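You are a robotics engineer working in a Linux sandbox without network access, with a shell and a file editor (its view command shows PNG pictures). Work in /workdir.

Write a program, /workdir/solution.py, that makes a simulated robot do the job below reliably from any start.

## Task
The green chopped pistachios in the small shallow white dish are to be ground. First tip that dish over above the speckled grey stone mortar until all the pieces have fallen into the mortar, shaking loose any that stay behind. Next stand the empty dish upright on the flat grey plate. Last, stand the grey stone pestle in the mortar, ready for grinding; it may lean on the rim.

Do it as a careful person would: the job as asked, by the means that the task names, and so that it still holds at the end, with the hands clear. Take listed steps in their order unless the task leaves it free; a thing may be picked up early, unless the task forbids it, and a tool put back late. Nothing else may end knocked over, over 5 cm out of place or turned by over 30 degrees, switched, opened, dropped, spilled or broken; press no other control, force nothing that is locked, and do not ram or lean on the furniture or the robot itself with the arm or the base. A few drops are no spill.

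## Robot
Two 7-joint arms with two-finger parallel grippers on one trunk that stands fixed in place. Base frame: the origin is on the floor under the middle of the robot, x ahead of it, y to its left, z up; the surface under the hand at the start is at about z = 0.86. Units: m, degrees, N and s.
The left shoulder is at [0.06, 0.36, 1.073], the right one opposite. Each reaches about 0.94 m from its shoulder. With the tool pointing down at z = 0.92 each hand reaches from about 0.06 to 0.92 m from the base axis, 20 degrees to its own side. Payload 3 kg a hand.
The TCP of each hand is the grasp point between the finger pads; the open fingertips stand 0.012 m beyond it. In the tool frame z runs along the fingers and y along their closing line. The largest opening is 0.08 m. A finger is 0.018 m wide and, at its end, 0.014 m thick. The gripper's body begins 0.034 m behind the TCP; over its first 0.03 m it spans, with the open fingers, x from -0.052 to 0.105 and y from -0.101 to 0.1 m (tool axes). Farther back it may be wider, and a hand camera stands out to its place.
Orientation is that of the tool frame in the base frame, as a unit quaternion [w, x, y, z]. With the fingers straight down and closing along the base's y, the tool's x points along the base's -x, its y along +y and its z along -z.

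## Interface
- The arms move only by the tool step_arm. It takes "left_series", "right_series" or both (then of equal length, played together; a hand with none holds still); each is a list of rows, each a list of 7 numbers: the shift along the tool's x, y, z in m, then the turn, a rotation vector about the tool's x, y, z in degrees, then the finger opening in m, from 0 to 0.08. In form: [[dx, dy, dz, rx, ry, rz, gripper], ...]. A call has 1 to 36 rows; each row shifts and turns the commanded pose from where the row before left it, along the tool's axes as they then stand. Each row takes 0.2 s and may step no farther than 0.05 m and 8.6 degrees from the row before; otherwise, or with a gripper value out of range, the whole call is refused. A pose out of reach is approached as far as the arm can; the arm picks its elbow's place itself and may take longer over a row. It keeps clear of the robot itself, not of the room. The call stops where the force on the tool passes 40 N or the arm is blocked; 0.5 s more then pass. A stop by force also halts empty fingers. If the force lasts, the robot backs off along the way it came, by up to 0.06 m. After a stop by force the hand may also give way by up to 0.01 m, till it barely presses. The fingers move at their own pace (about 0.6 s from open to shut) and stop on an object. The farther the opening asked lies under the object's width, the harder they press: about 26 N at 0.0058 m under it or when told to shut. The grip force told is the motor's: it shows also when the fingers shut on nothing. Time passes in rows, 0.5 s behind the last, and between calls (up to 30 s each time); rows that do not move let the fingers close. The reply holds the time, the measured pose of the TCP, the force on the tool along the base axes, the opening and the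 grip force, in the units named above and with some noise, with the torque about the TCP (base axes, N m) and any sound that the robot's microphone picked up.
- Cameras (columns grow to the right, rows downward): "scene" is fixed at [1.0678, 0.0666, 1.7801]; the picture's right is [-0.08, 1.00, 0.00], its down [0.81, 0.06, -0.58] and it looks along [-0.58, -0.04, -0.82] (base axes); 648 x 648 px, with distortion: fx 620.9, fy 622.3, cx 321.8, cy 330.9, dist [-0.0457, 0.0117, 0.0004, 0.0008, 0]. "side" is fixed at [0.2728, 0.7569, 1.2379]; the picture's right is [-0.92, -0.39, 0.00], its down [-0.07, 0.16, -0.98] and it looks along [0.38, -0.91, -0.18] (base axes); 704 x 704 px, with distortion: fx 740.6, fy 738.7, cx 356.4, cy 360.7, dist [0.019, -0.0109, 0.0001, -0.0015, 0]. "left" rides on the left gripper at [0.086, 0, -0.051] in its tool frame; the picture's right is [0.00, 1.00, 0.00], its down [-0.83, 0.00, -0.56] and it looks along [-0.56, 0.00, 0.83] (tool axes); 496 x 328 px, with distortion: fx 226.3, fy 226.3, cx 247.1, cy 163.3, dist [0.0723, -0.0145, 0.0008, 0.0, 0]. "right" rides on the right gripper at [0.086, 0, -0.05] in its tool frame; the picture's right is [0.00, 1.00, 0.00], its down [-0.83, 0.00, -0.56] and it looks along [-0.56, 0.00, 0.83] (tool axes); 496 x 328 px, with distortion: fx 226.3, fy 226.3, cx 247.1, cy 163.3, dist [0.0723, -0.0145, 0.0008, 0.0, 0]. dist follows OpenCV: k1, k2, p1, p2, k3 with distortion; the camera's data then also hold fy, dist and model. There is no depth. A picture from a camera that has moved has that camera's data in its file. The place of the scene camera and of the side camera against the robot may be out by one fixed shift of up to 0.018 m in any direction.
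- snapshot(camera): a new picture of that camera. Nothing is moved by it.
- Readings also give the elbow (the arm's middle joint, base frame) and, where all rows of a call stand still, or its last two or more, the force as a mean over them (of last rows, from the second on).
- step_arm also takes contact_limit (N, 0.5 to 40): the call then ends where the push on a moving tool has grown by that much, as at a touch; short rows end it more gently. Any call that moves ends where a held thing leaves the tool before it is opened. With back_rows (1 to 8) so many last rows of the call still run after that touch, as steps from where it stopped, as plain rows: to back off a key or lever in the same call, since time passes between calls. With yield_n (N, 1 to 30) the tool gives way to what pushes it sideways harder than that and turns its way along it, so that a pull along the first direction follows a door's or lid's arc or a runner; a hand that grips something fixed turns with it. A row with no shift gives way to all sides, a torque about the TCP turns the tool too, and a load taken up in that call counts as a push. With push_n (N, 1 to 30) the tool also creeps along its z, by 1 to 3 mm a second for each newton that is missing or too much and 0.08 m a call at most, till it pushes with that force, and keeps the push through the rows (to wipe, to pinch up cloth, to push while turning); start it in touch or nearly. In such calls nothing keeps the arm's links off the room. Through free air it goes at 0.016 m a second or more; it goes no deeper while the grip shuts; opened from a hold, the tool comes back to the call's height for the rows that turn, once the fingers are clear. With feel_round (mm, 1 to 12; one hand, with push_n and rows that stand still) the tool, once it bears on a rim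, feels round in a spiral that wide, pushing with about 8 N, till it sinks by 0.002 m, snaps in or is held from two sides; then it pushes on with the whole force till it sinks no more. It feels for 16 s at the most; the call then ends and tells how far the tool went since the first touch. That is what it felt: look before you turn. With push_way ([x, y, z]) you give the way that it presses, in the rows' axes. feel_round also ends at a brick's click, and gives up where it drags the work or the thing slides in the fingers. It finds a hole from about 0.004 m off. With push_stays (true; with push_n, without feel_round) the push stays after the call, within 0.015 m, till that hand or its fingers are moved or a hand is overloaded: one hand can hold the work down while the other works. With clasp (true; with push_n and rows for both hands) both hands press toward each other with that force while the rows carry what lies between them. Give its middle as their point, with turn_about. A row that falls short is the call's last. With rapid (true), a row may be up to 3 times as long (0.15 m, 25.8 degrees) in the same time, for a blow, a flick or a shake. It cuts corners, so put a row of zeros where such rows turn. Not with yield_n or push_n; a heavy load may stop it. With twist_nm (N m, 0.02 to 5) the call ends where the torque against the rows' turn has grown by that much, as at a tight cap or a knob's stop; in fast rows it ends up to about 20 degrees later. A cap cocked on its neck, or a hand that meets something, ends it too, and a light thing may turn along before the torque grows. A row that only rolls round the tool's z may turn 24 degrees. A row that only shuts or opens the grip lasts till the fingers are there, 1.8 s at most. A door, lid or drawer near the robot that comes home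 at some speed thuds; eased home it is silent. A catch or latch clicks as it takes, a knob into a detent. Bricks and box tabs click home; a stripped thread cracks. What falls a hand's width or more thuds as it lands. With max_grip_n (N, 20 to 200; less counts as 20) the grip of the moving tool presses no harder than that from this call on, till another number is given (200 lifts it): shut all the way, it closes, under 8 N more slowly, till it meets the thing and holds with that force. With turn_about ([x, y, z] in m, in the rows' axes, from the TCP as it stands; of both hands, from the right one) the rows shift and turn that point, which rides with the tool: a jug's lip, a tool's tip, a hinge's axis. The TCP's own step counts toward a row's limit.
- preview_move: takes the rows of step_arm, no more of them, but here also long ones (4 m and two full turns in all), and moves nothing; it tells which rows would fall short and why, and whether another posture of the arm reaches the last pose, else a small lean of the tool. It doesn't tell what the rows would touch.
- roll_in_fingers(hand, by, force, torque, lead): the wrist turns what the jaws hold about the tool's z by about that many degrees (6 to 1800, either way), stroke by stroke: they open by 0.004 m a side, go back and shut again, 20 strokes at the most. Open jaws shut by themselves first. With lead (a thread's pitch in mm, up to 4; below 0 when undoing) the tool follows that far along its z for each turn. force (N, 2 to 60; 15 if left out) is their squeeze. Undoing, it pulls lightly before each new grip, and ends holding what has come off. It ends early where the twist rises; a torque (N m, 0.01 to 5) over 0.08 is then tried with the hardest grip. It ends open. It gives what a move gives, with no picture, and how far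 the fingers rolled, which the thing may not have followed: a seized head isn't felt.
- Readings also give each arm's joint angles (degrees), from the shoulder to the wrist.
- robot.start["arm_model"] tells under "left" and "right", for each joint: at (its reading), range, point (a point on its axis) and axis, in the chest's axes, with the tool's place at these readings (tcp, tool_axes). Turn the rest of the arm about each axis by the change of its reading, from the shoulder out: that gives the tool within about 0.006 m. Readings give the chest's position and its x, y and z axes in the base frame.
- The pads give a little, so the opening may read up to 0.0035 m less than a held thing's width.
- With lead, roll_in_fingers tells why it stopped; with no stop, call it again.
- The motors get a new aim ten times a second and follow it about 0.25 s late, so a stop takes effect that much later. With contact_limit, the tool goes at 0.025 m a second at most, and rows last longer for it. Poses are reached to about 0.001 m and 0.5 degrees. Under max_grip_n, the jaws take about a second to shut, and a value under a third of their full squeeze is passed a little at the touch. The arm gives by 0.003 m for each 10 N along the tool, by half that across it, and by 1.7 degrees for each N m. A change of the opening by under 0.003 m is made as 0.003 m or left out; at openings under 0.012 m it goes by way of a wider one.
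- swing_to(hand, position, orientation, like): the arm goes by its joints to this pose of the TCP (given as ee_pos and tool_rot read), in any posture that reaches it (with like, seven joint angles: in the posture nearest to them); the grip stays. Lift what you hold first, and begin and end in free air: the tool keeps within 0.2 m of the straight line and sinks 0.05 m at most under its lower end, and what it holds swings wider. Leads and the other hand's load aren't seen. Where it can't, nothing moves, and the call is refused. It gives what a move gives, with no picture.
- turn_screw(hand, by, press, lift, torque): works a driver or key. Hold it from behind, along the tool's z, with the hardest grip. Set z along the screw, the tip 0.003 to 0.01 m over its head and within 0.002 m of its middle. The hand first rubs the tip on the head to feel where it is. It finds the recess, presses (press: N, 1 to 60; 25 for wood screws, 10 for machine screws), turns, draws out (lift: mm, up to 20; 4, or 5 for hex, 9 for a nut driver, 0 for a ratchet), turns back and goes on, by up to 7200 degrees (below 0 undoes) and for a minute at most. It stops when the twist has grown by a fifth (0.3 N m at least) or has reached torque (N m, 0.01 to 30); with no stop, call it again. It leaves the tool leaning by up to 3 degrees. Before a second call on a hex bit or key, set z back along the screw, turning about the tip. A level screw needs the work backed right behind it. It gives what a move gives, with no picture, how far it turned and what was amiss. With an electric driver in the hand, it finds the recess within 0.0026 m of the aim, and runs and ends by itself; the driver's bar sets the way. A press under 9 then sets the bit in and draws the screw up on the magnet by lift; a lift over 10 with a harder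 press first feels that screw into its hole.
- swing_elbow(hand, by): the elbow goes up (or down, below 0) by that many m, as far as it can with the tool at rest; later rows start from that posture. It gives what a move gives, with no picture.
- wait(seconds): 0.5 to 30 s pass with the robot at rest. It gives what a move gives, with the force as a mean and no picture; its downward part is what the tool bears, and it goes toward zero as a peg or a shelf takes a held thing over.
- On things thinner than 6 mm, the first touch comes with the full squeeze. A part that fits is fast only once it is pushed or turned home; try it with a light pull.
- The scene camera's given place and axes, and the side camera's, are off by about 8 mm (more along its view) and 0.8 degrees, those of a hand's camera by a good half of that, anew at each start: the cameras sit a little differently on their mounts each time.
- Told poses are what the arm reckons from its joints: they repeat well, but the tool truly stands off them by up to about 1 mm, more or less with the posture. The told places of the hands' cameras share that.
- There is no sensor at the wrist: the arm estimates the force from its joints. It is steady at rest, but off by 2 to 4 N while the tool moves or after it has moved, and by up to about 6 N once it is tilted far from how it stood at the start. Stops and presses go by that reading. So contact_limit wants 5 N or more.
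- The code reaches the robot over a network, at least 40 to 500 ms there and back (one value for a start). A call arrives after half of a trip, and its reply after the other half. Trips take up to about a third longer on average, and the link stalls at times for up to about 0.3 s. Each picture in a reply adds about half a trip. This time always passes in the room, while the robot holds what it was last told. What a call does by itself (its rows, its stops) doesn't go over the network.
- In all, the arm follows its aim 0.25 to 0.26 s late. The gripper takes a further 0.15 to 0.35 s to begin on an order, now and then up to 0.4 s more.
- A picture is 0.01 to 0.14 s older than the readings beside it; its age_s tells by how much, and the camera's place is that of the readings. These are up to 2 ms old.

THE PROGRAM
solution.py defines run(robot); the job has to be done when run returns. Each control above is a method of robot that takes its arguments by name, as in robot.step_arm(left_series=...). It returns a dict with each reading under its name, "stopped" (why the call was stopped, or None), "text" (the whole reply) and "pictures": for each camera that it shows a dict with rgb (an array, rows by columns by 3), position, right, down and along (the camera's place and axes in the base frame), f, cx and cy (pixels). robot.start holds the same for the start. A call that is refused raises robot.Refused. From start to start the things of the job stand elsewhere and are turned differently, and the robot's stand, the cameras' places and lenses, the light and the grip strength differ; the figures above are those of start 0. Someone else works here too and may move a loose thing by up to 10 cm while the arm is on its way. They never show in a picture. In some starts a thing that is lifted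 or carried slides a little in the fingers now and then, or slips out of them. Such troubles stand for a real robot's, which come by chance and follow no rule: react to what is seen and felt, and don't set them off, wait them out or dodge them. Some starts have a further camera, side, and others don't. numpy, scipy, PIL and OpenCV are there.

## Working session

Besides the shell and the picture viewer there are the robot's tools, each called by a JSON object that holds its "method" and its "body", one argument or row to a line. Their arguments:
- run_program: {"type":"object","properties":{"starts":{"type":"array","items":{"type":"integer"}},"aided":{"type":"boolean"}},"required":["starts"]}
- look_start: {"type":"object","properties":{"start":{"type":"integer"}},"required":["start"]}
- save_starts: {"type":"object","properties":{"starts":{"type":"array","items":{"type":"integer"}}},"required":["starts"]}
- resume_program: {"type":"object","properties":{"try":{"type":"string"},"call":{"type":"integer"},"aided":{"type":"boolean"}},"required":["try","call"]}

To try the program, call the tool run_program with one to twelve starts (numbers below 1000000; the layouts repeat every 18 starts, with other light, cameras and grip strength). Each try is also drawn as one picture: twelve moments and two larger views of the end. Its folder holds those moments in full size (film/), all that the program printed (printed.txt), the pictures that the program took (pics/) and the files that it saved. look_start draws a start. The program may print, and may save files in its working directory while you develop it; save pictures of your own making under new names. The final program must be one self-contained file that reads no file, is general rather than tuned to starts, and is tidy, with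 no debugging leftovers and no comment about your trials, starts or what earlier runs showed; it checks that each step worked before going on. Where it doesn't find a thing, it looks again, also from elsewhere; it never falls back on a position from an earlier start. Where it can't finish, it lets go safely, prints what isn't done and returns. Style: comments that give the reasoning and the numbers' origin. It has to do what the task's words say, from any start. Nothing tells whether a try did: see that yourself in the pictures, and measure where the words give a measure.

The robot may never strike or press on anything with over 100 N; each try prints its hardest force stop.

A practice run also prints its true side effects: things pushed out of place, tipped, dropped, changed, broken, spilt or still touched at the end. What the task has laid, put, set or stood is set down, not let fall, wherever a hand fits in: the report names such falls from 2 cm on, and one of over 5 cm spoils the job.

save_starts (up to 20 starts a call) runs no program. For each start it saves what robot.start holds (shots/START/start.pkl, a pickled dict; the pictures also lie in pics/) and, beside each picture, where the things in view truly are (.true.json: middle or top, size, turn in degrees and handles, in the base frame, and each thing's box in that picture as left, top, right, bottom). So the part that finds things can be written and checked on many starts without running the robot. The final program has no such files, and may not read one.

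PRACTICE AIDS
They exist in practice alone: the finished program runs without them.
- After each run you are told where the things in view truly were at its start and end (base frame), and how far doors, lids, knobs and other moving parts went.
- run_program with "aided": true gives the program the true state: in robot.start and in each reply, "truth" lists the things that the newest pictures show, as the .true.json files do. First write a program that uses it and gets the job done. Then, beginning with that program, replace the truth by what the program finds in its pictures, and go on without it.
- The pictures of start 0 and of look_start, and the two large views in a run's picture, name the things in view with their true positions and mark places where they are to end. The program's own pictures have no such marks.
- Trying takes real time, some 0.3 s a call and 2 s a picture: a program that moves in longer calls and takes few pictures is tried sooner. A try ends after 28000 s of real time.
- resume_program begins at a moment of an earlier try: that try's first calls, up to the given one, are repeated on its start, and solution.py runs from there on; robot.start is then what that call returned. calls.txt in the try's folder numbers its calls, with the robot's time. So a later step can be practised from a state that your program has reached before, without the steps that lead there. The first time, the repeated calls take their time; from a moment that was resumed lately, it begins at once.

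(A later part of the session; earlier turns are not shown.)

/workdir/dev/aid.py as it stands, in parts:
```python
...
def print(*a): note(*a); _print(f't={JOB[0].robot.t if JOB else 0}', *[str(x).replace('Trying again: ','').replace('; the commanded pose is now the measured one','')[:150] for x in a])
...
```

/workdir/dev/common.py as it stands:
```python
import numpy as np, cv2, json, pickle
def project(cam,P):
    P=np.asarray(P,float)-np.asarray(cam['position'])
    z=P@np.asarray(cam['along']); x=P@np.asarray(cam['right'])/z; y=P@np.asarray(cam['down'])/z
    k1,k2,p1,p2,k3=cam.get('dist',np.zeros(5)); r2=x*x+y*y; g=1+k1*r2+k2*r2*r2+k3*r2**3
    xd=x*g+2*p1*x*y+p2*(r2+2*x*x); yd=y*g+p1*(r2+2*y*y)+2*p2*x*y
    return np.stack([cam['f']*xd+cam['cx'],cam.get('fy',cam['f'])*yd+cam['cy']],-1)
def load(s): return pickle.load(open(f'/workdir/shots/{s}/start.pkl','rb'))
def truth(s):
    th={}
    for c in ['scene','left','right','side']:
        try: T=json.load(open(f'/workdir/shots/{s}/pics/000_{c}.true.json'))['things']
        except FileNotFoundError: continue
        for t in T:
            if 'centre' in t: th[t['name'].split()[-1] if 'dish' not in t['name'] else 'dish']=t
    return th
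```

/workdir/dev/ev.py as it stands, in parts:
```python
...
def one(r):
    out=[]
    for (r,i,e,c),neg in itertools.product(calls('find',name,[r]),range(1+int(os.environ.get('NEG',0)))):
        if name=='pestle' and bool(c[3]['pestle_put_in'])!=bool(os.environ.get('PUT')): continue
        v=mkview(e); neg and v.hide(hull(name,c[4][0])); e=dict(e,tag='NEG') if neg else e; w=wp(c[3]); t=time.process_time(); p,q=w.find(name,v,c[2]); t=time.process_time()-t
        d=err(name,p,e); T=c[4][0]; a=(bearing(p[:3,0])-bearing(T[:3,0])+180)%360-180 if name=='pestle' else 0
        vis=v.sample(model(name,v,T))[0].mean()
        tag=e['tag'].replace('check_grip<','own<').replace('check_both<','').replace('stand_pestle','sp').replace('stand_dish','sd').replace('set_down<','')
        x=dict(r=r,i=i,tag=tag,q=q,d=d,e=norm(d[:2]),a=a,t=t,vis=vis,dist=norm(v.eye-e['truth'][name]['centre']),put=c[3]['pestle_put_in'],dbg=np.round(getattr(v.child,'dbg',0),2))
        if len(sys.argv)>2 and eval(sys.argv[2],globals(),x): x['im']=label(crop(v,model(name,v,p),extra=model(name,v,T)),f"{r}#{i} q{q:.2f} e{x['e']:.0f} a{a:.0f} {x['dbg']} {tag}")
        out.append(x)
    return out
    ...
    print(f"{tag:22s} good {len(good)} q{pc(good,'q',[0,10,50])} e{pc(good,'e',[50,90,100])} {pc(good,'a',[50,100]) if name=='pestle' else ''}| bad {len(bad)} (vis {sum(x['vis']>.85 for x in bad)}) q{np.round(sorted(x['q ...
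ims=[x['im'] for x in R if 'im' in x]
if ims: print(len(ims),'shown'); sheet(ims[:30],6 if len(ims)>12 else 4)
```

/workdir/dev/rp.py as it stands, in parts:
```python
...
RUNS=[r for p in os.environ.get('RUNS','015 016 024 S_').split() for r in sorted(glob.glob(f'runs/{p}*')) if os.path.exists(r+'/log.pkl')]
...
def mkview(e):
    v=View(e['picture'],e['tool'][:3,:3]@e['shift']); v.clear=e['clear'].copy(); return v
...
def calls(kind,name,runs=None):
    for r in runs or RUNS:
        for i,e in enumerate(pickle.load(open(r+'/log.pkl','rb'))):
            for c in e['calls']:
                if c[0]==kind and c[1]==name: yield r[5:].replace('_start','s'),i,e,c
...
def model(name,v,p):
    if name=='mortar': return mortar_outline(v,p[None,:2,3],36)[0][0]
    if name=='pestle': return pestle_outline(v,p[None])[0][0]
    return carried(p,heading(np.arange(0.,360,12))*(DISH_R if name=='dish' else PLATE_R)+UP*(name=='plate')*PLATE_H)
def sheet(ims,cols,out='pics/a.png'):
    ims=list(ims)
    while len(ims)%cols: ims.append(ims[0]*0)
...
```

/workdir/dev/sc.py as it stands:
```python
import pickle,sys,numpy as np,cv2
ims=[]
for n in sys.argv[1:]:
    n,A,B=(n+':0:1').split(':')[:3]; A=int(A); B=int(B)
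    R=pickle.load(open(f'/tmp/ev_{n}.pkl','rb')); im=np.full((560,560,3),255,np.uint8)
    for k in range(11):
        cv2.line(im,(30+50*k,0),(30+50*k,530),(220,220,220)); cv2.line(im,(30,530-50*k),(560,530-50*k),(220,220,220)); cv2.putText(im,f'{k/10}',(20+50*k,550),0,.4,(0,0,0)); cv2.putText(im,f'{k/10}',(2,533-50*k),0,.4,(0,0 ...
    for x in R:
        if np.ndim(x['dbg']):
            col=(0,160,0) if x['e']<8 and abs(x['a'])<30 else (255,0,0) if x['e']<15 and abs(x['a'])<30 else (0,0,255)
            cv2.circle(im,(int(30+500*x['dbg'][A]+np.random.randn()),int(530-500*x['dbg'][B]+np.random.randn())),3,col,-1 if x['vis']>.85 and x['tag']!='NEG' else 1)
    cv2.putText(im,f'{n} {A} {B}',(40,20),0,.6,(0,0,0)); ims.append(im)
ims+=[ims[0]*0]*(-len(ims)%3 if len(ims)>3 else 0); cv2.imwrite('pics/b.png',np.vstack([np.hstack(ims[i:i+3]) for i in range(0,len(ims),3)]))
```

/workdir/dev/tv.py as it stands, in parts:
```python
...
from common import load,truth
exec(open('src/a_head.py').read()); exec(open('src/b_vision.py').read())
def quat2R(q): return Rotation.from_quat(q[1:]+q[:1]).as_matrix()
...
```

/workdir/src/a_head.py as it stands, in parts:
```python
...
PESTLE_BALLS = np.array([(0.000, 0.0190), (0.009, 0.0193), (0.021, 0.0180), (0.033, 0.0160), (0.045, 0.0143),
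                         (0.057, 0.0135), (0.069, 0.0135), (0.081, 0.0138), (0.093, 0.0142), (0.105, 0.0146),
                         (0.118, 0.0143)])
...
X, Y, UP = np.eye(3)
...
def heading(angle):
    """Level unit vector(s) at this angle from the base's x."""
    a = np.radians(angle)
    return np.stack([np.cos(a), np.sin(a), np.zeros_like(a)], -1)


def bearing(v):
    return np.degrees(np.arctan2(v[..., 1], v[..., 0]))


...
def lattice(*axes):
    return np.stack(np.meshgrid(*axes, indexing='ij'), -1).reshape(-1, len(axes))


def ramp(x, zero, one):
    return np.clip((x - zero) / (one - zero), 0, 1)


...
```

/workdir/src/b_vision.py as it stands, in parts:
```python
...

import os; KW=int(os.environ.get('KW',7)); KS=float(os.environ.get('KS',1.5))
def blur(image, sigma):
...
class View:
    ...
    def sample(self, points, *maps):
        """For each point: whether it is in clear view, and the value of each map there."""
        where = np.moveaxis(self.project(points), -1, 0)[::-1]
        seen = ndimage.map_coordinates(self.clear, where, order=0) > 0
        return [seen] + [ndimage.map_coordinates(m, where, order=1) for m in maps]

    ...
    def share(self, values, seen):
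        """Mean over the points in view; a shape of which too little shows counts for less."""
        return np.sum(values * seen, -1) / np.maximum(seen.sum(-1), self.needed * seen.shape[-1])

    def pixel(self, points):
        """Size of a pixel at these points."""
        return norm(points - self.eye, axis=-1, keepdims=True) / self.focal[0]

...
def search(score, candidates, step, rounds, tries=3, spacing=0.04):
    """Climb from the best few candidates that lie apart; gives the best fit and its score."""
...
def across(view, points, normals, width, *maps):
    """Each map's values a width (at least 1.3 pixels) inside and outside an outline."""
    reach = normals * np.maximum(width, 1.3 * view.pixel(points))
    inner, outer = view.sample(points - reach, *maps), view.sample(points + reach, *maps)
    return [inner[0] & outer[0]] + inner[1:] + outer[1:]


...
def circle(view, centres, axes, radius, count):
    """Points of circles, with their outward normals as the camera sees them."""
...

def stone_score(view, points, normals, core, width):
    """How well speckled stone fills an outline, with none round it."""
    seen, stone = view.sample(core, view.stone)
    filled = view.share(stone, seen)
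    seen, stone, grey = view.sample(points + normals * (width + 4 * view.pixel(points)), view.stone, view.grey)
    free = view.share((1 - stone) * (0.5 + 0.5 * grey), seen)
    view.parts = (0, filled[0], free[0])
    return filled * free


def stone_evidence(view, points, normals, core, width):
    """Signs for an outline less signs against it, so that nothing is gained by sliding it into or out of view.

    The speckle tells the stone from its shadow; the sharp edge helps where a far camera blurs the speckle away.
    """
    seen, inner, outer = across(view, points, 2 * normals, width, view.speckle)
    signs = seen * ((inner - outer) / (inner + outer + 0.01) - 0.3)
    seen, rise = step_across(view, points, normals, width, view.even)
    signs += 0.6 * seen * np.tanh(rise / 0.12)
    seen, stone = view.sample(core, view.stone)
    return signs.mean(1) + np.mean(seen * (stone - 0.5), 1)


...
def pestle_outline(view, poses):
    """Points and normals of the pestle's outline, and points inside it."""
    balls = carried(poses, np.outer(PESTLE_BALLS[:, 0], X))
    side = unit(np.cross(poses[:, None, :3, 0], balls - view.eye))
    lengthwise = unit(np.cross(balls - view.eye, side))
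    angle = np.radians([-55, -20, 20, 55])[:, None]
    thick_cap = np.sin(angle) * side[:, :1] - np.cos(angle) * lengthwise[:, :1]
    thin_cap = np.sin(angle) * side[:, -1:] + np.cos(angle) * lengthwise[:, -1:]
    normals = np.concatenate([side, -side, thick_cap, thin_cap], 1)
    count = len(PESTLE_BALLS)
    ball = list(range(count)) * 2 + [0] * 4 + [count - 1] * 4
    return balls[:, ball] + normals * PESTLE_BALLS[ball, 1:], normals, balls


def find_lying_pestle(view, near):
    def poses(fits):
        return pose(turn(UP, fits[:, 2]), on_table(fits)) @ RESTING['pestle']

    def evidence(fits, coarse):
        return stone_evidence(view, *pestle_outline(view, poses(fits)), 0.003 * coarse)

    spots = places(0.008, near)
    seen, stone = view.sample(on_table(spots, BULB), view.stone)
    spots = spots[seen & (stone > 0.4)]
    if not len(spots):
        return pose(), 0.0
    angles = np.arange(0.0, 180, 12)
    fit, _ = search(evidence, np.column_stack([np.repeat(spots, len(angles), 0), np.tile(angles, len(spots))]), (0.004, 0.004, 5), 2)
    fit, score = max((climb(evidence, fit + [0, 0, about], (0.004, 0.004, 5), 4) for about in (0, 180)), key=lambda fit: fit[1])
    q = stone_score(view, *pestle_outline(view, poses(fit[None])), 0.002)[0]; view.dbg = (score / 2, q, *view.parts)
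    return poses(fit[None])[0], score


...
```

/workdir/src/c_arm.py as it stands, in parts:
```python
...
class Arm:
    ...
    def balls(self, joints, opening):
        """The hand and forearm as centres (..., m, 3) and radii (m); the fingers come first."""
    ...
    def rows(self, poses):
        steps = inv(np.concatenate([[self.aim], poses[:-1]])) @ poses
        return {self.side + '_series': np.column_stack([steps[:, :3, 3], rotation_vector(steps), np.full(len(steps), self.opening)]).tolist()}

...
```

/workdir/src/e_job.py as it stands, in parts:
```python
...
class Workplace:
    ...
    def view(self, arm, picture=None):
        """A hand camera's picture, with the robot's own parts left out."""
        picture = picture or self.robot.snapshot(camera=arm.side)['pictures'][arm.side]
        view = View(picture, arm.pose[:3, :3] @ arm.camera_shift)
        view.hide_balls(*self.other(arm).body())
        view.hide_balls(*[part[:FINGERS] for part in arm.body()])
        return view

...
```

View /workdir/pics/a.png

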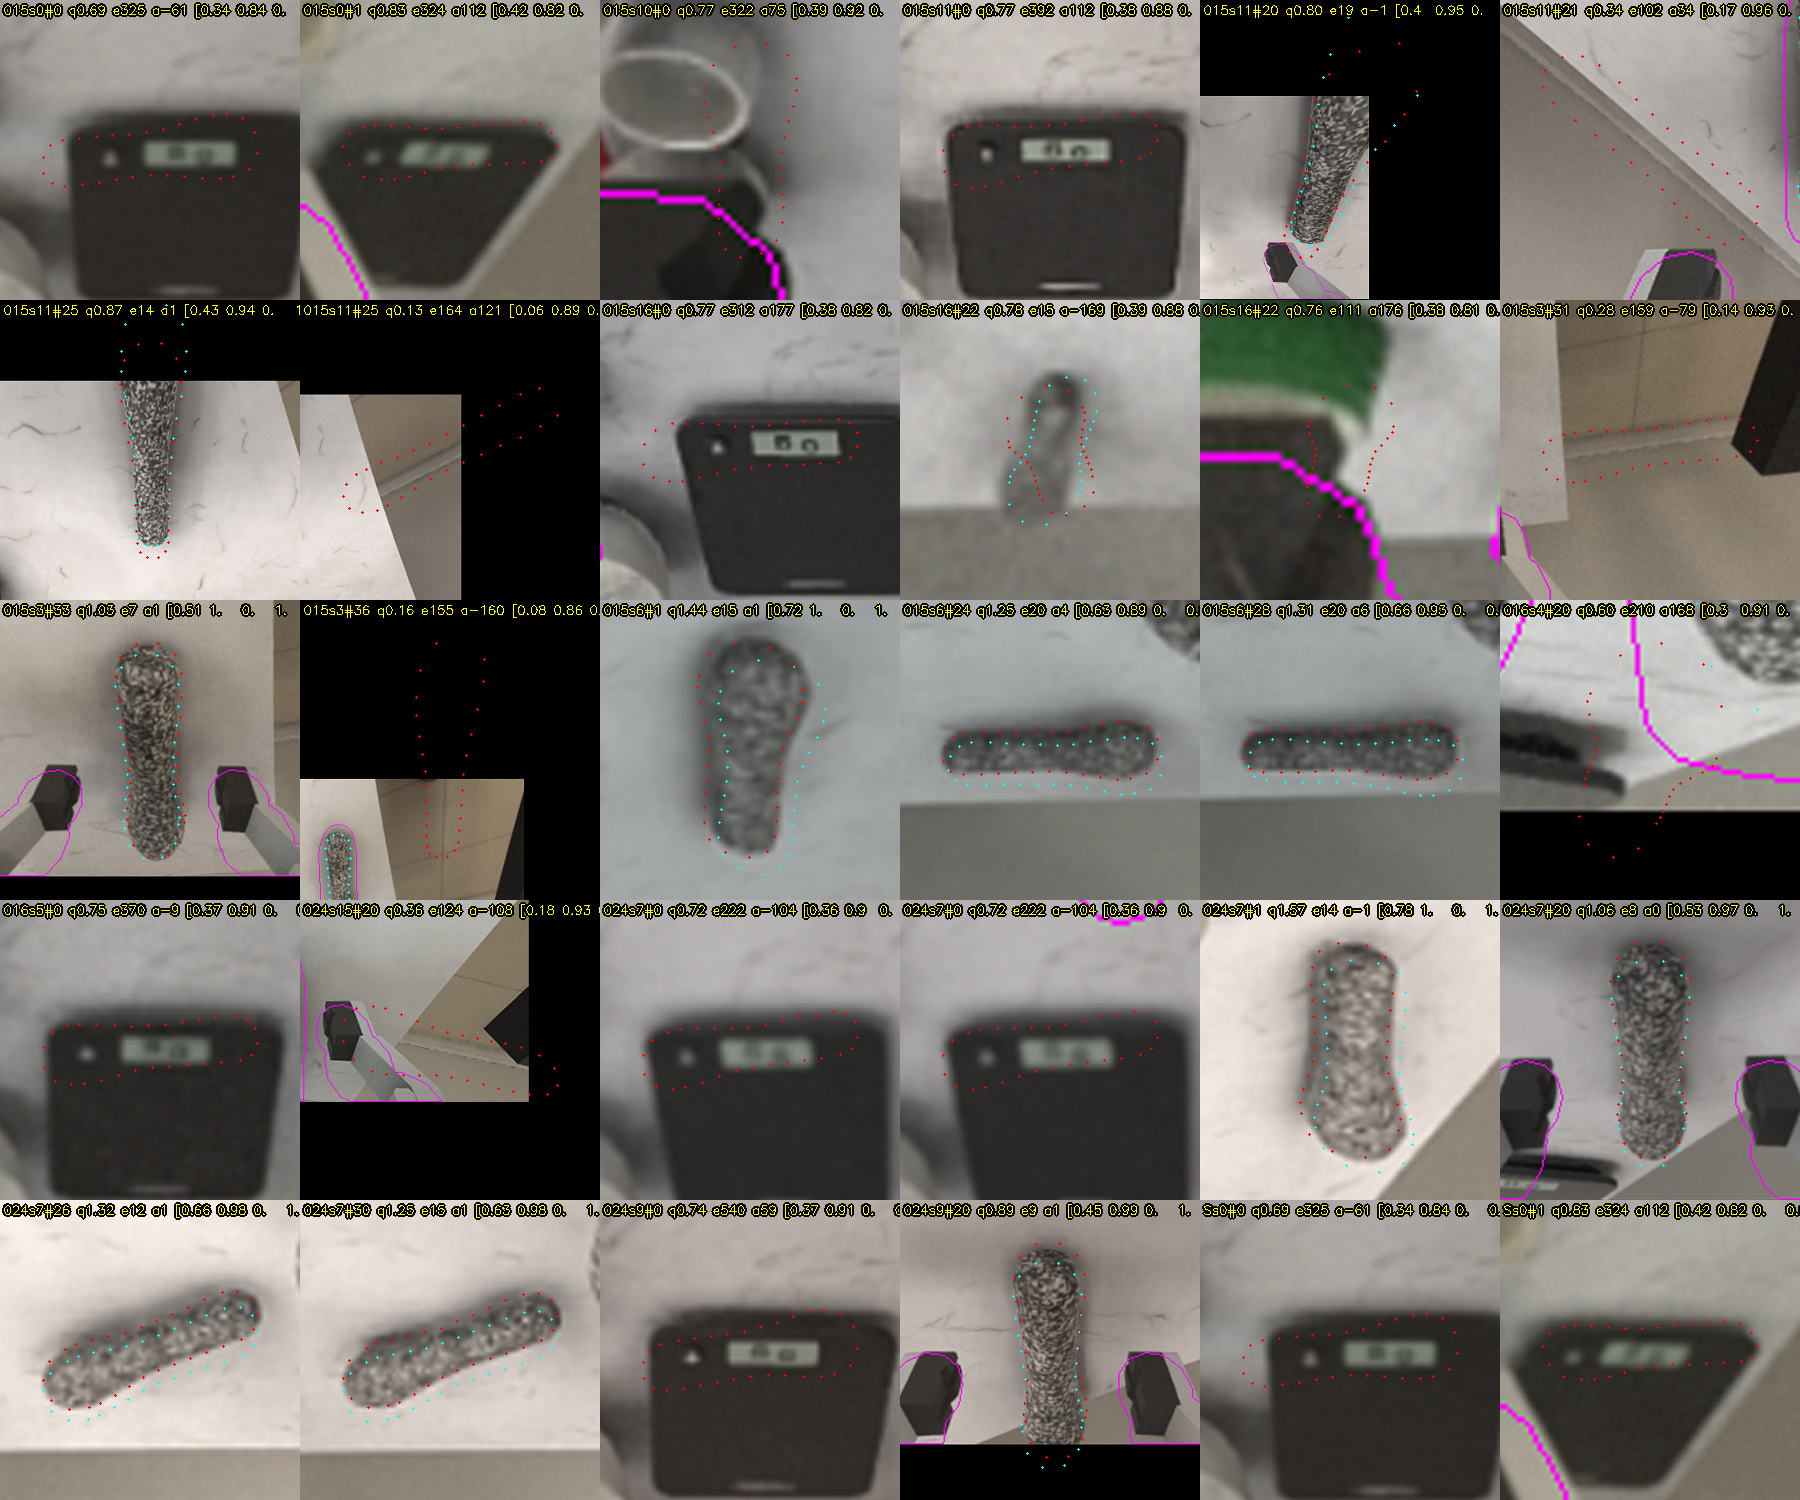

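```bash
cd /workdir && python3 - <<'E'
s=open('src/b_vision.py').read()
a=s.index('def stone_score('); b=s.index('def stone_evidence(')
s=s[:a]+'''def stone_score(view, points, normals, core, width):
    """How well speckled stone fills an outline, with bright marble round it."""
    seen, stone, light = view.sample(core, view.stone, view.even)
    filled = view.share(stone, seen)
    shade = np.sum(light * seen, 1, keepdims=True) / np.maximum(seen.sum(1, keepdims=True), 1)
    seen, stone, grey, light = view.sample(points + normals * (width + 4 * view.pixel(points)), view.stone, view.grey, view.even)
    free = view.share((1 - stone) * grey * ramp(light - shade, -0.3, 0.1), seen)
    view.parts = (0, filled[0], free[0])
    return filled * free


'''+s[b:]
s=s.replace("across(view, points, 2 * normals, width, view.speckle)","across(view, points + PB * normals * view.pixel(points), 2 * normals, width, view.speckle)")
s=s.replace("KS=float(","PB=float(os.environ.get('PB',1.5)); KS=float(")
a=s.index("    angle = np.radians([-55, -20, 20, 55])"); b=s.index('def find_lying_pestle(')
s=s[:a]+'''    angle = np.radians(np.linspace(-65, 65, 7))[:, None]
    thick_cap = np.sin(angle) * side[:, :1] - np.cos(angle) * lengthwise[:, :1]
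    thin_cap = np.sin(angle) * side[:, -1:] + np.cos(angle) * lengthwise[:, -1:]
    normals = np.concatenate([side, -side, thick_cap, thin_cap], 1)
    ball = list(range(len(PESTLE_BALLS))) * 2 + [0] * len(angle) + [-1] * len(angle)
    spokes = normals * PESTLE_BALLS[ball, 1:]
    return balls[:, ball] + spokes, normals, balls[:, ball] + 0.45 * spokes


'''+s[b:]
open('src/b_vision.py','w').write(s)
s=open('dev/ev.py').read()
s=s.replace("x=dict(r=r,","x=dict(al=d@T[:3,0],ac=d@T[:3,1],r=r,")
s=s.replace("ims=[x['im']","if name=='pestle':\n    for lo,hi in((0,.19),(.19,.3),(.3,.55),(.55,2)):\n        A=[x for x in R if lo<x['dist']<hi and x['e']<30 and abs(x['a'])<30 and x['vis']>.7 and x['tag']!='NEG']; print(lo,hi,len(A),'along',np.round(np.percentile([x['al'] for x in A],[0,10,50,90,100]),1),'across',np.round(np.percentile([x['ac'] for x in A],[0,10,50,90,100]),1))\nims=[x['im']")
open('dev/ev.py','w').write(s)
E
export OMP_NUM_THREADS=1 NEG=0 KW=9; for PB in 0 3; do export PB; python3 dev/ev.py pestle | tail -4; done; export NEG=1 PB=1.5; python3 dev/ev.py pestle;  python3 dev/ev.py mortar >/dev/null; python3 dev/sc.py mortar:0:1 mortar:2:1 mortar:3:4 pestle:0:1 pestle:3:4
```

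```text
0 0.19 25 along [-2.2 -0.6  3.5  5.9  6.7] across [-4.1 -2.2 -0.2  2.   2.9]
0.19 0.3 45 along [-8.5 -0.4  1.1  3.8  5.4] across [-5.  -4.4 -0.7  1.8  3.3]
0.3 0.55 54 along [-7.7 -1.7  0.7  3.5  7.3] across [-6.7 -3.4 -0.4  2.2 17.7]
0.55 2 64 along [-15.   -3.2   0.4   6.5  13.7] across [-19.2  -7.   -1.1   5.5  11.5]
0 0.19 23 along [-1.4 -1.1  0.   3.2  3.8] across [-4.  -2.5  0.   1.8  2.8]
0.19 0.3 41 along [-4.4 -2.6 -0.2  1.2  3.7] across [-6.  -3.9 -0.7  2.3  3.5]
0.3 0.55 34 along [-3.9 -2.4 -0.5  2.3  2.7] across [-6.4 -4.  -0.9  2.7 10. ]
0.55 2 33 along [-15.6  -4.2   1.6   6.9  10.4] across [-22.2  -9.1  -1.6   5.4  13.3]
NEG                    good 0 q e | bad 250 (vis 0) q[0.97 1.03 1.03] cpu 0.8
locate                 good 16 q[0.51 0.96 1.07] e[ 2.5  4.9 11.7] [2.1 5. ]| bad 8 (vis 7) q[1.06 1.12 1.17] cpu 0.2
shot                   good 69 q[0.57 0.71 1.01] e[ 3.5  9.1 12.5] [0.9 2.8]| bad 47 (vis 27) q[0.97 1.03 1.11] cpu 0.9
survey                 good 20 q[0.68 0.79 1.03] e[ 3.5  7.1 11.6] [0.8 2.8]| bad 16 (vis 9) q[0.97 1.03 1.11] cpu 0.8
take<slide_pestle<sp   good 9 q[0.62 0.75 0.98] e[1.6 3.4 5.6] [0.6 4.3]| bad 1 (vis 0) q[0.45] cpu 0.2
take<sp                good 63 q[0.42 0.71 0.91] e[3.2 5.  6. ] [1.4 5.7]| bad 1 (vis 0) q[0.01] cpu 0.2
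0 0.19 26 along [-2.4 -0.8  2.2  4.6  6. ] across [-4.4 -2.5 -0.2  2.2  2.6]
0.19 0.3 45 along [-2.4 -0.4  0.6  3.3  5.4] across [-5.  -4.3 -0.7  1.9  3.5]
0.3 0.55 46 along [-5.8 -2.   0.6  2.5  5.2] across [-6.3 -3.5 -0.2  2.2  9.5]
0.55 2 54 along [-15.6  -3.9   1.1   7.2  12.1] across [-19.7  -7.5  -1.4   8.   12.1]
```

View /workdir/pics/b.png

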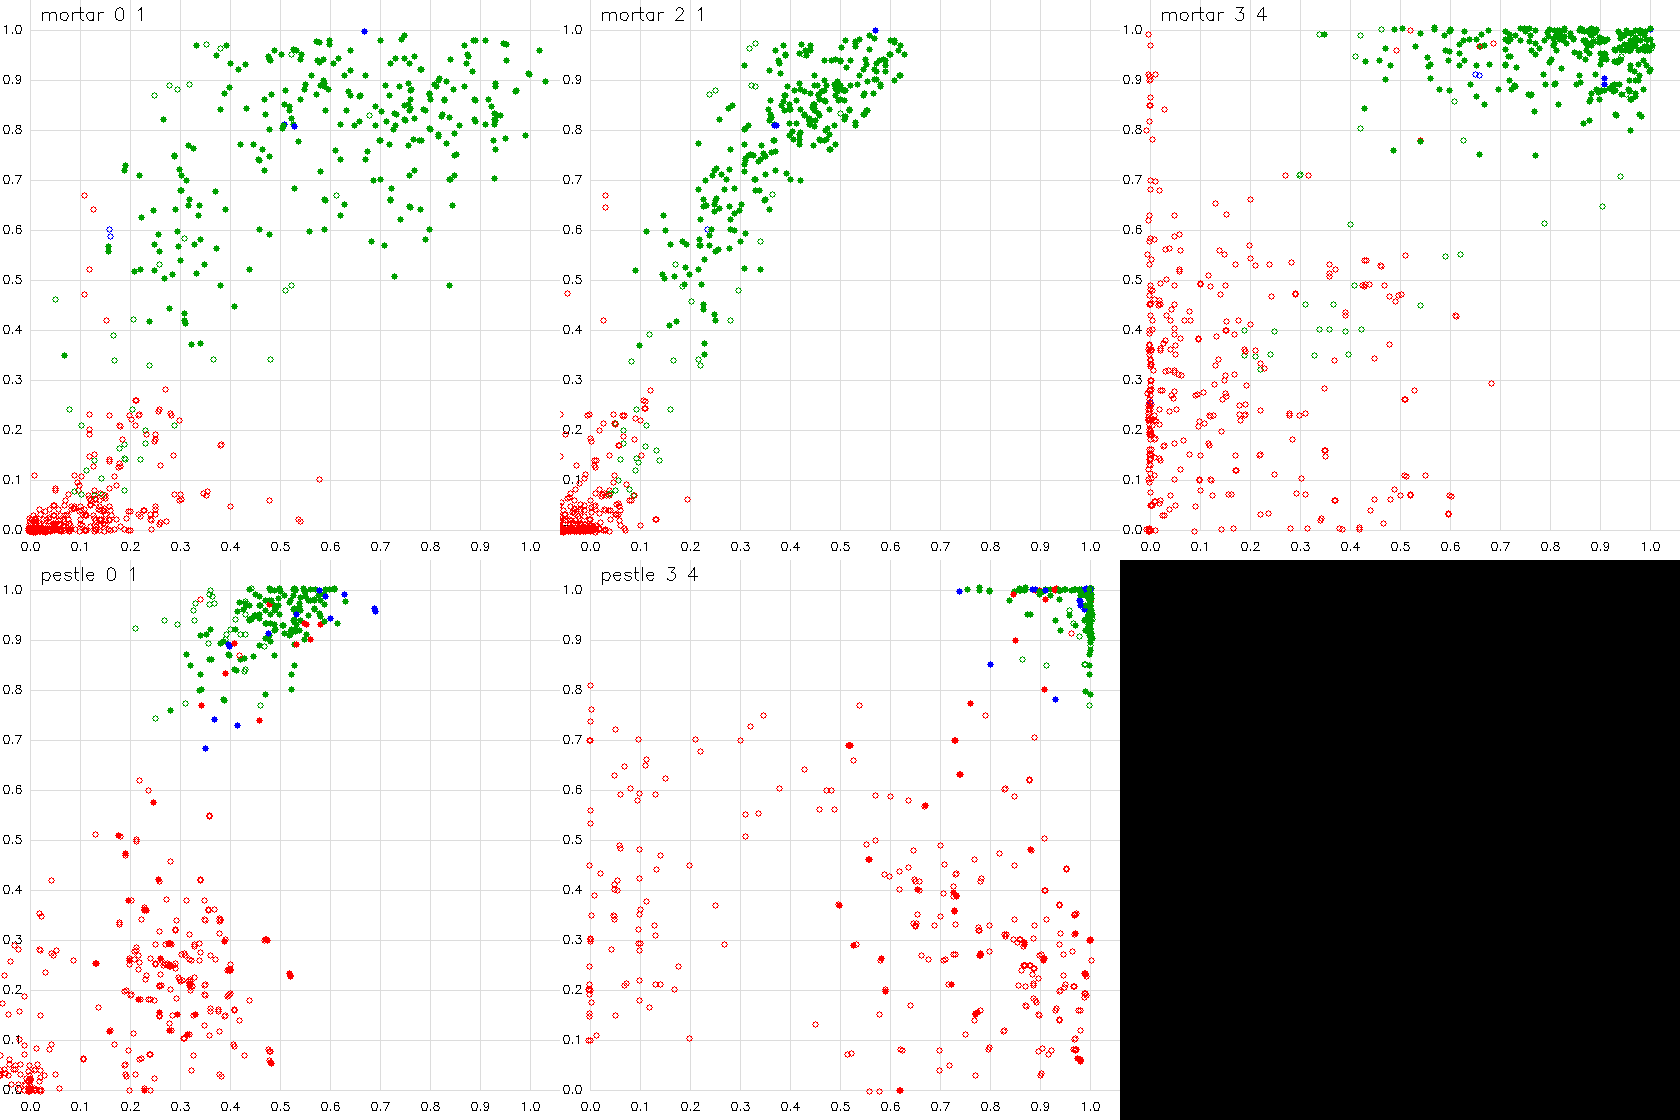

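```bash
cd /workdir && python3 - <<'E'
s=open('src/b_vision.py').read()
s=s.replace("points + PB * normals * view.pixel(points), 2 * normals","points + 0.0015 * normals, 2 * normals")
s=s.replace("""    return signs.mean(1) + np.mean(seen * (stone - 0.5), 1)
""","""    return signs.mean(1) + np.mean(seen * (stone - 0.5), 1) + PB * stone_score(view, points, normals, core, width)
""")
open('src/b_vision.py','w').write(s)
E
export OMP_NUM_THREADS=1 NEG=0 KW=9; for PB in 0.5 1 2; do export PB; python3 dev/ev.py pestle | cut -c1-150;python3 dev/ev.py mortar | cut -c1-150; done
```

```text
locate                 good 17 q[0.9  1.32 1.53] e[ 3.   5.7 11.1] [2.3 5. ]| bad 7 (vis 7) q[1.64 1.71 1.77] cpu 0.3
shot                   good 93 q[0.7  1.2  1.57] e[ 3.7  8.7 13.5] [0.7 4.2]| bad 23 (vis 6) q[1.16 1.29 1.8 ] cpu 1.1
survey                 good 28 q[0.84 1.24 1.56] e[ 3.6  7.1 13.4] [0.7 2.8]| bad 8 (vis 2) q[1.16 1.29 1.8 ] cpu 1.1
take<slide_pestle<sp   good 10 q[0.92 1.05 1.39] e[1.8 3.5 6.3] [0.5 4.4]| bad 0 (vis 0) q[] cpu 0.2
take<sp                good 63 q[0.78 1.06 1.32] e[3.5 5.2 7.2] [1.4 6.1]| bad 1 (vis 0) q[0.24] cpu 0.3
0 0.19 26 along [-1.3 -0.1  2.7  4.6  6. ] across [-5.1 -2.9 -0.7  1.7  2.8]
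0.19 0.3 45 along [-2.3 -0.6  0.5  3.3  6. ] across [-5.  -4.3 -0.8  2.1  3.5]
0.3 0.55 53 along [-8.2 -2.1  0.7  3.   5. ] across [-6.7 -3.4 -0.4  2.   9.3]
0.55 2 75 along [-14.3  -4.3   0.3   7.6  13.1] across [-19.2  -6.3  -0.2   5.1  11.9]
own<pour               good 53 q[0.06 0.1  0.52] e[ 2.4  5.4 14.8] | bad 1 (vis 0) q[0.15] cpu 0.2
own<sp                 good 21 q[0.21 0.34 0.52] e[1.3 5.2 6.6] | bad 7 (vis 0) q[0.   0.01 0.02] cpu 0.1
pour                   good 42 q[0.6  0.81 0.89] e[4.  6.7 8.4] | bad 12 (vis 0) q[0.52 0.64 0.67] cpu 0.1
shot                   good 115 q[0.2  0.6  0.82] e[3.1 5.6 8.7] | bad 1 (vis 0) q[0.04] cpu 0.4
sp                     good 47 q[0.   0.54 0.85] e[ 3.4  7.8 13.7] | bad 1 (vis 0) q[0.] cpu 0.1
survey                 good 36 q[0.2  0.68 0.83] e[3.1 5.2 8.7] | bad 0 (vis 0) q[] cpu 0.4
locate                 good 17 q[1.27 1.81 2.01] e[ 2.9  5.7 11.1] [2.1 5. ]| bad 7 (vis 7) q[2.1  2.17 2.23] cpu 0.3
shot                   good 91 q[1.   1.61 2.05] e[ 3.7  8.7 13.4] [0.7 4.2]| bad 25 (vis 8) q[1.68 1.78 2.27] cpu 1.1
survey                 good 27 q[1.05 1.73 2.04] e[ 3.5  7.1 13.4] [0.7 2.8]| bad 9 (vis 3) q[1.57 1.68 2.27] cpu 1.1
take<slide_pestle<sp   good 9 q[1.54 1.55 1.84] e[1.8 3.2 4.6] [0.8 2.4]| bad 1 (vis 0) q[1.3] cpu 0.3
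take<sp                good 63 q[1.27 1.53 1.8 ] e[3.5 5.8 7.9] [1.4 9.8]| bad 1 (vis 0) q[0.42] cpu 0.3
0 0.19 26 along [-1.   0.4  3.4  5.5  7.6] across [-5.  -2.8 -0.6  1.8  3.8]
0.19 0.3 45 along [-2.3 -0.8  0.5  3.1  6. ] across [-5.  -4.2 -0.7  2.1  3.5]
0.3 0.55 53 along [-8.2 -2.1  0.7  3.3  5. ] across [-6.3 -3.4 -0.4  1.8  9.3]
0.55 2 72 along [-15.   -5.    0.3   7.1  12.6] across [-19.2  -6.4  -0.7   5.1  11.9]
own<pour               good 47 q[0.07 0.14 0.56] e[ 2.3  5.  14.8] | bad 7 (vis 0) q[0.19 0.19 0.26] cpu 0.2
own<sp                 good 21 q[0.21 0.34 0.52] e[1.3 5.2 6.6] | bad 7 (vis 0) q[0.01 0.01 0.02] cpu 0.1
pour                   good 42 q[0.6  0.81 0.89] e[4.  6.7 8.4] | bad 12 (vis 0) q[0.52 0.64 0.67] cpu 0.1
shot                   good 115 q[0.2  0.6  0.82] e[3.1 5.6 8.7] | bad 1 (vis 0) q[0.04] cpu 0.4
sp                     good 47 q[0.   0.54 0.85] e[ 3.4  7.8 13.7] | bad 1 (vis 0) q[0.] cpu 0.1
survey                 good 36 q[0.2  0.68 0.83] e[3.1 5.2 8.7] | bad 0 (vis 0) q[] cpu 0.4
locate                 good 16 q[2.64 2.79 2.97] e[ 3.1  6.2 10.6] [2. 5.]| bad 8 (vis 7) q[3.06 3.08 3.16] cpu 0.3
shot                   good 89 q[1.57 2.46 2.99] e[ 4.   8.8 12.3] [0.7 4.8]| bad 27 (vis 9) q[2.45 2.64 3.23] cpu 1.2
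survey                 good 26 q[2.2  2.68 2.99] e[ 3.7  7.4 12.3] [0.7 3.3]| bad 10 (vis 3) q[2.38 2.45 3.23] cpu 1.1
take<slide_pestle<sp   good 9 q[2.45 2.48 2.81] e[1.8 4.7 4.8] [0.6 2.8]| bad 1 (vis 0) q[2.29] cpu 0.3
take<sp                good 63 q[2.25 2.42 2.75] e[3.6 6.7 7.9] [1.4 8.5]| bad 1 (vis 0) q[0.47] cpu 0.3
0 0.19 26 along [-1.   0.5  4.1  7.2  7.7] across [-5.  -2.9 -0.9  1.8  3.8]
0.19 0.3 45 along [-4.9 -0.5  1.   3.3  6.8] across [-5.5 -4.2 -0.5  2.   3.5]
0.3 0.55 53 along [-8.6 -2.1  0.7  3.4  5. ] across [-6.6 -3.4 -0.4  1.9  9.3]
0.55 2 71 along [-14.8  -5.5   0.3   7.1  12.1] across [-18.7  -6.4  -0.6   5.1  11.2]
own<pour               good 46 q[0.07 0.15 0.57] e[ 2.4  4.7 14.8] | bad 8 (vis 0) q[0.19 0.19 0.35] cpu 0.2
own<sp                 good 21 q[0.21 0.34 0.52] e[1.3 5.2 6.6] | bad 7 (vis 0) q[0.01 0.01 0.01] cpu 0.2
pour                   good 42 q[0.6  0.81 0.89] e[4.  6.7 8.4] | bad 12 (vis 0) q[0.52 0.61 0.67] cpu 0.1
shot                   good 114 q[0.33 0.61 0.82] e[3.1 5.4 7.8] | bad 2 (vis 0) q[0.2  0.21] cpu 0.4
sp                     good 47 q[0.   0.54 0.85] e[ 3.4  7.8 13.7] | bad 1 (vis 0) q[0.] cpu 0.2
survey                 good 35 q[0.65 0.72 0.84] e[3.1 4.9 7.4] | bad 1 (vis 0) q[0.21] cpu 0.4
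```

```bash
cd /workdir && sed -i 's/ + PB \* stone_score/ + 0.5 * stone_score/; s/points + 0.0015 \* normals/points + 0.0025 * normals/' src/b_vision.py && export OMP_NUM_THREADS=1 NEG=1 KW=9; python3 dev/ev.py dish "r[0]!='S' and ((tag in('locate','sd') and vis>.5 and q<.46) or (tag=='NEG' and q>.42 and dbg[0]>.3) or (tag=='survey' and e>9 and vis>.5))"
```

```text
NEG                    good 0 q e | bad 248 (vis 0) q[0.54 0.54 0.54] cpu 0.3
locate                 good 25 q[0.33 0.45 0.48] e[ 2.8  9.2 14.6] | bad 13 (vis 0) q[0.4 0.4 0.4] cpu 0.3
sd                     good 18 q[0.33 0.38 0.45] e[3.3 5.3 6. ] | bad 0 (vis 0) q[] cpu 0.3
shot                   good 113 q[0.34 0.53 0.58] e[ 5.5 11.2 15. ] | bad 3 (vis 1) q[0.37 0.56 0.59] cpu 0.1
survey                 good 34 q[0.41 0.53 0.58] e[ 5.5 10.3 13.6] | bad 2 (vis 0) q[0.37 0.56] cpu 0.1
take<pour              good 40 q[0.52 0.58 0.74] e[1.3 2.5 3.3] | bad 0 (vis 0) q[] cpu 0.1
23 shown
```

View /workdir/pics/a.png

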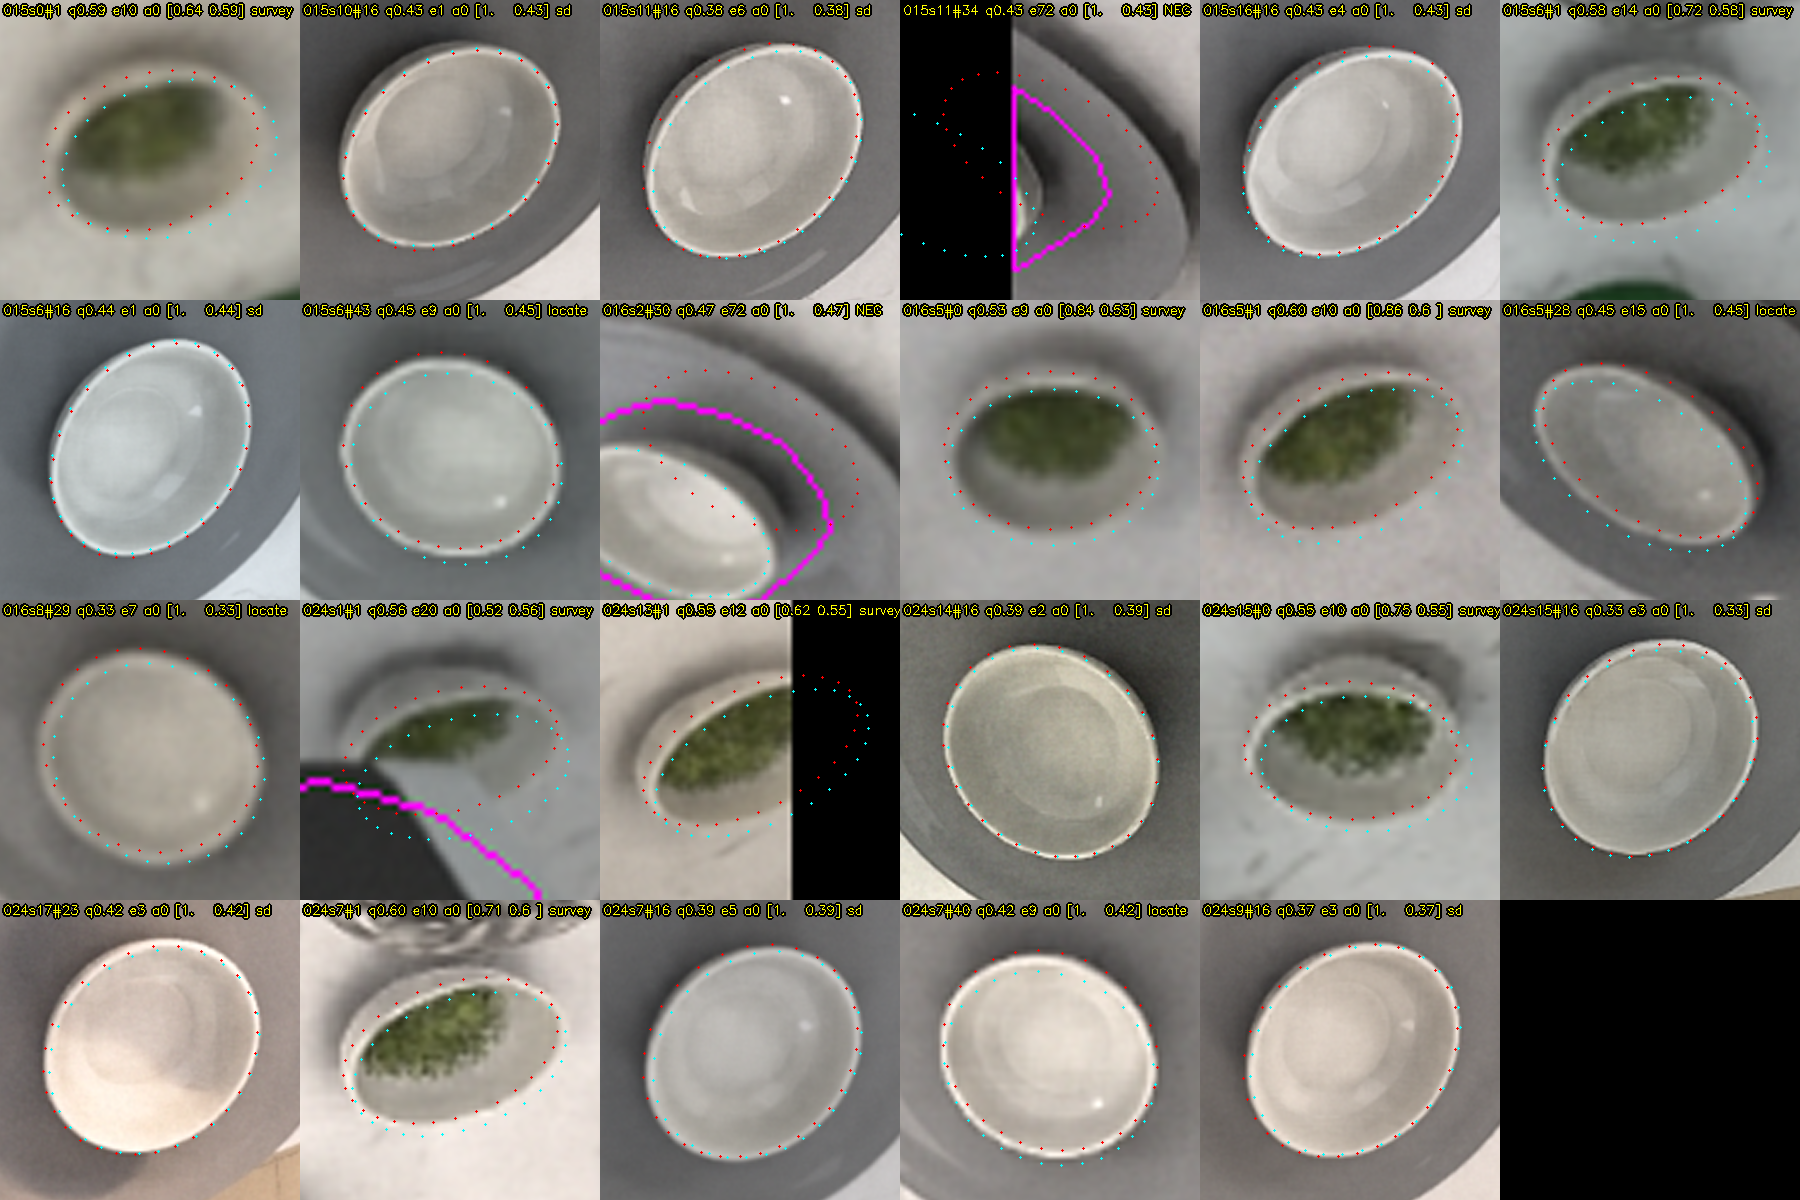

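```bash
cd /workdir && cat > dev/pf.py <<'E'
exec(open('dev/rp.py').read())
rad=np.arange(.035,.0485,.001); print(np.round(rad*1000,1))
for tags in (('stand_dish',),('take<pour',)):
    F=[]; rows={k:[] for k in ('near','side','far')}
    for r,i,e,c in calls('find','dish',RUNS[:18]):
        if e['tag'] not in tags: continue
        v=mkview(e); T=c[4][0]
        def sc(f,co):
            P,N=circle(v,np.c_[f[:,:2],np.full(len(f),T[2,3])],UP,f[:,2,None,None],60)
            s,a,b=across(v,P,N,.0025,v.light); _,m=v.sample(P,v.light); return np.mean(s*np.tanh((np.minimum(m-a,m-b))/.05),1)
        f,q=search(sc,np.r_[T[:2,3],.0413]+lattice(np.arange(-.006,.0061,.001),np.arange(-.006,.0061,.001),[-.001,0,.001]),(.0005,.0005,.0005),3,tries=1)
        F.append((f[2]*1000,q,1000*norm(f[:2]-T[:2,3]),norm(v.eye-T[:3,3]))); b=bearing(v.eye-T[:3,3])
        for k,o in (('near',0),('far',180),('side',90),('side',-90)):
            P=np.r_[f[:2],T[2,3]]+heading(b+o+np.arange(-30,31,5.))[None]*rad[:,None,None]; s,l=v.sample(P,v.light)
            if s.all(): rows[k].append(l.mean(1)-l.mean(1)[6])
    print(tags,np.round(np.percentile(F,[0,50,100],axis=0),2).T.tolist())
    for k in rows: print(k,len(rows[k]),np.round(np.mean(rows[k],0),2).tolist())
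E
python3 dev/pf.py
```

```text
[35. 36. 37. 38. 39. 40. 41. 42. 43. 44. 45. 46. 47. 48.]
('stand_dish',) [[39.8, 40.3, 40.55], [0.72, 0.91, 0.96], [0.18, 1.63, 4.37], [0.2, 0.21, 0.24]]
near 18 [-0.029999999329447746, -0.029999999329447746, -0.029999999329447746, -0.029999999329447746, -0.009999999776482582, 0.029999999329447746, 0.0, -0.1599999964237213, -0.4000000059604645, -0.6299999952316284, -0.7900000214576721, -0.8700000047683716, -0.8999999761581421, -0.9100000262260437]
side 36 [-0.1599999964237213, -0.14000000059604645, -0.11999999731779099, -0.09000000357627869, -0.03999999910593033, 0.019999999552965164, 0.0, -0.1599999964237213, -0.3799999952316284, -0.5, -0.5299999713897705, -0.5299999713897705, -0.5199999809265137, -0.5099999904632568]
far 18 [-0.15000000596046448, -0.14000000059604645, -0.11999999731779099, -0.09000000357627869, -0.03999999910593033, 0.0, 0.0, -0.07999999821186066, -0.20999999344348907, -0.3100000023841858, -0.36000001430511475, -0.3700000047683716, -0.3700000047683716, -0.3700000047683716]
('take<pour',) [[40.93, 41.55, 44.05], [0.03, 0.49, 0.95], [0.18, 1.67, 3.89], [0.13, 0.18, 0.23]]
near 40 [-0.75, -0.7099999785423279, -0.6700000166893005, -0.6200000047683716, -0.5299999713897705, -0.3100000023841858, 0.0, 0.15000000596046448, 0.14000000059604645, 0.05999999865889549, -0.019999999552965164, -0.10999999940395355, -0.17000000178813934, -0.20999999344348907]
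side 60 [-0.3100000023841858, -0.28999999165534973, -0.27000001072883606, -0.23000000417232513, -0.15000000596046448, -0.05999999865889549, 0.0, -0.009999999776482582, -0.05000000074505806, -0.07000000029802322, -0.07999999821186066, -0.07000000029802322, -0.05999999865889549, -0.05000000074505806]
far 40 [-0.30000001192092896, -0.2800000011920929, -0.23999999463558197, -0.18000000715255737, -0.10999999940395355, -0.03999999910593033, 0.0, 0.0, -0.009999999776482582, -0.029999999329447746, -0.03999999910593033, -0.03999999910593033, -0.03999999910593033, -0.03999999910593033]
```

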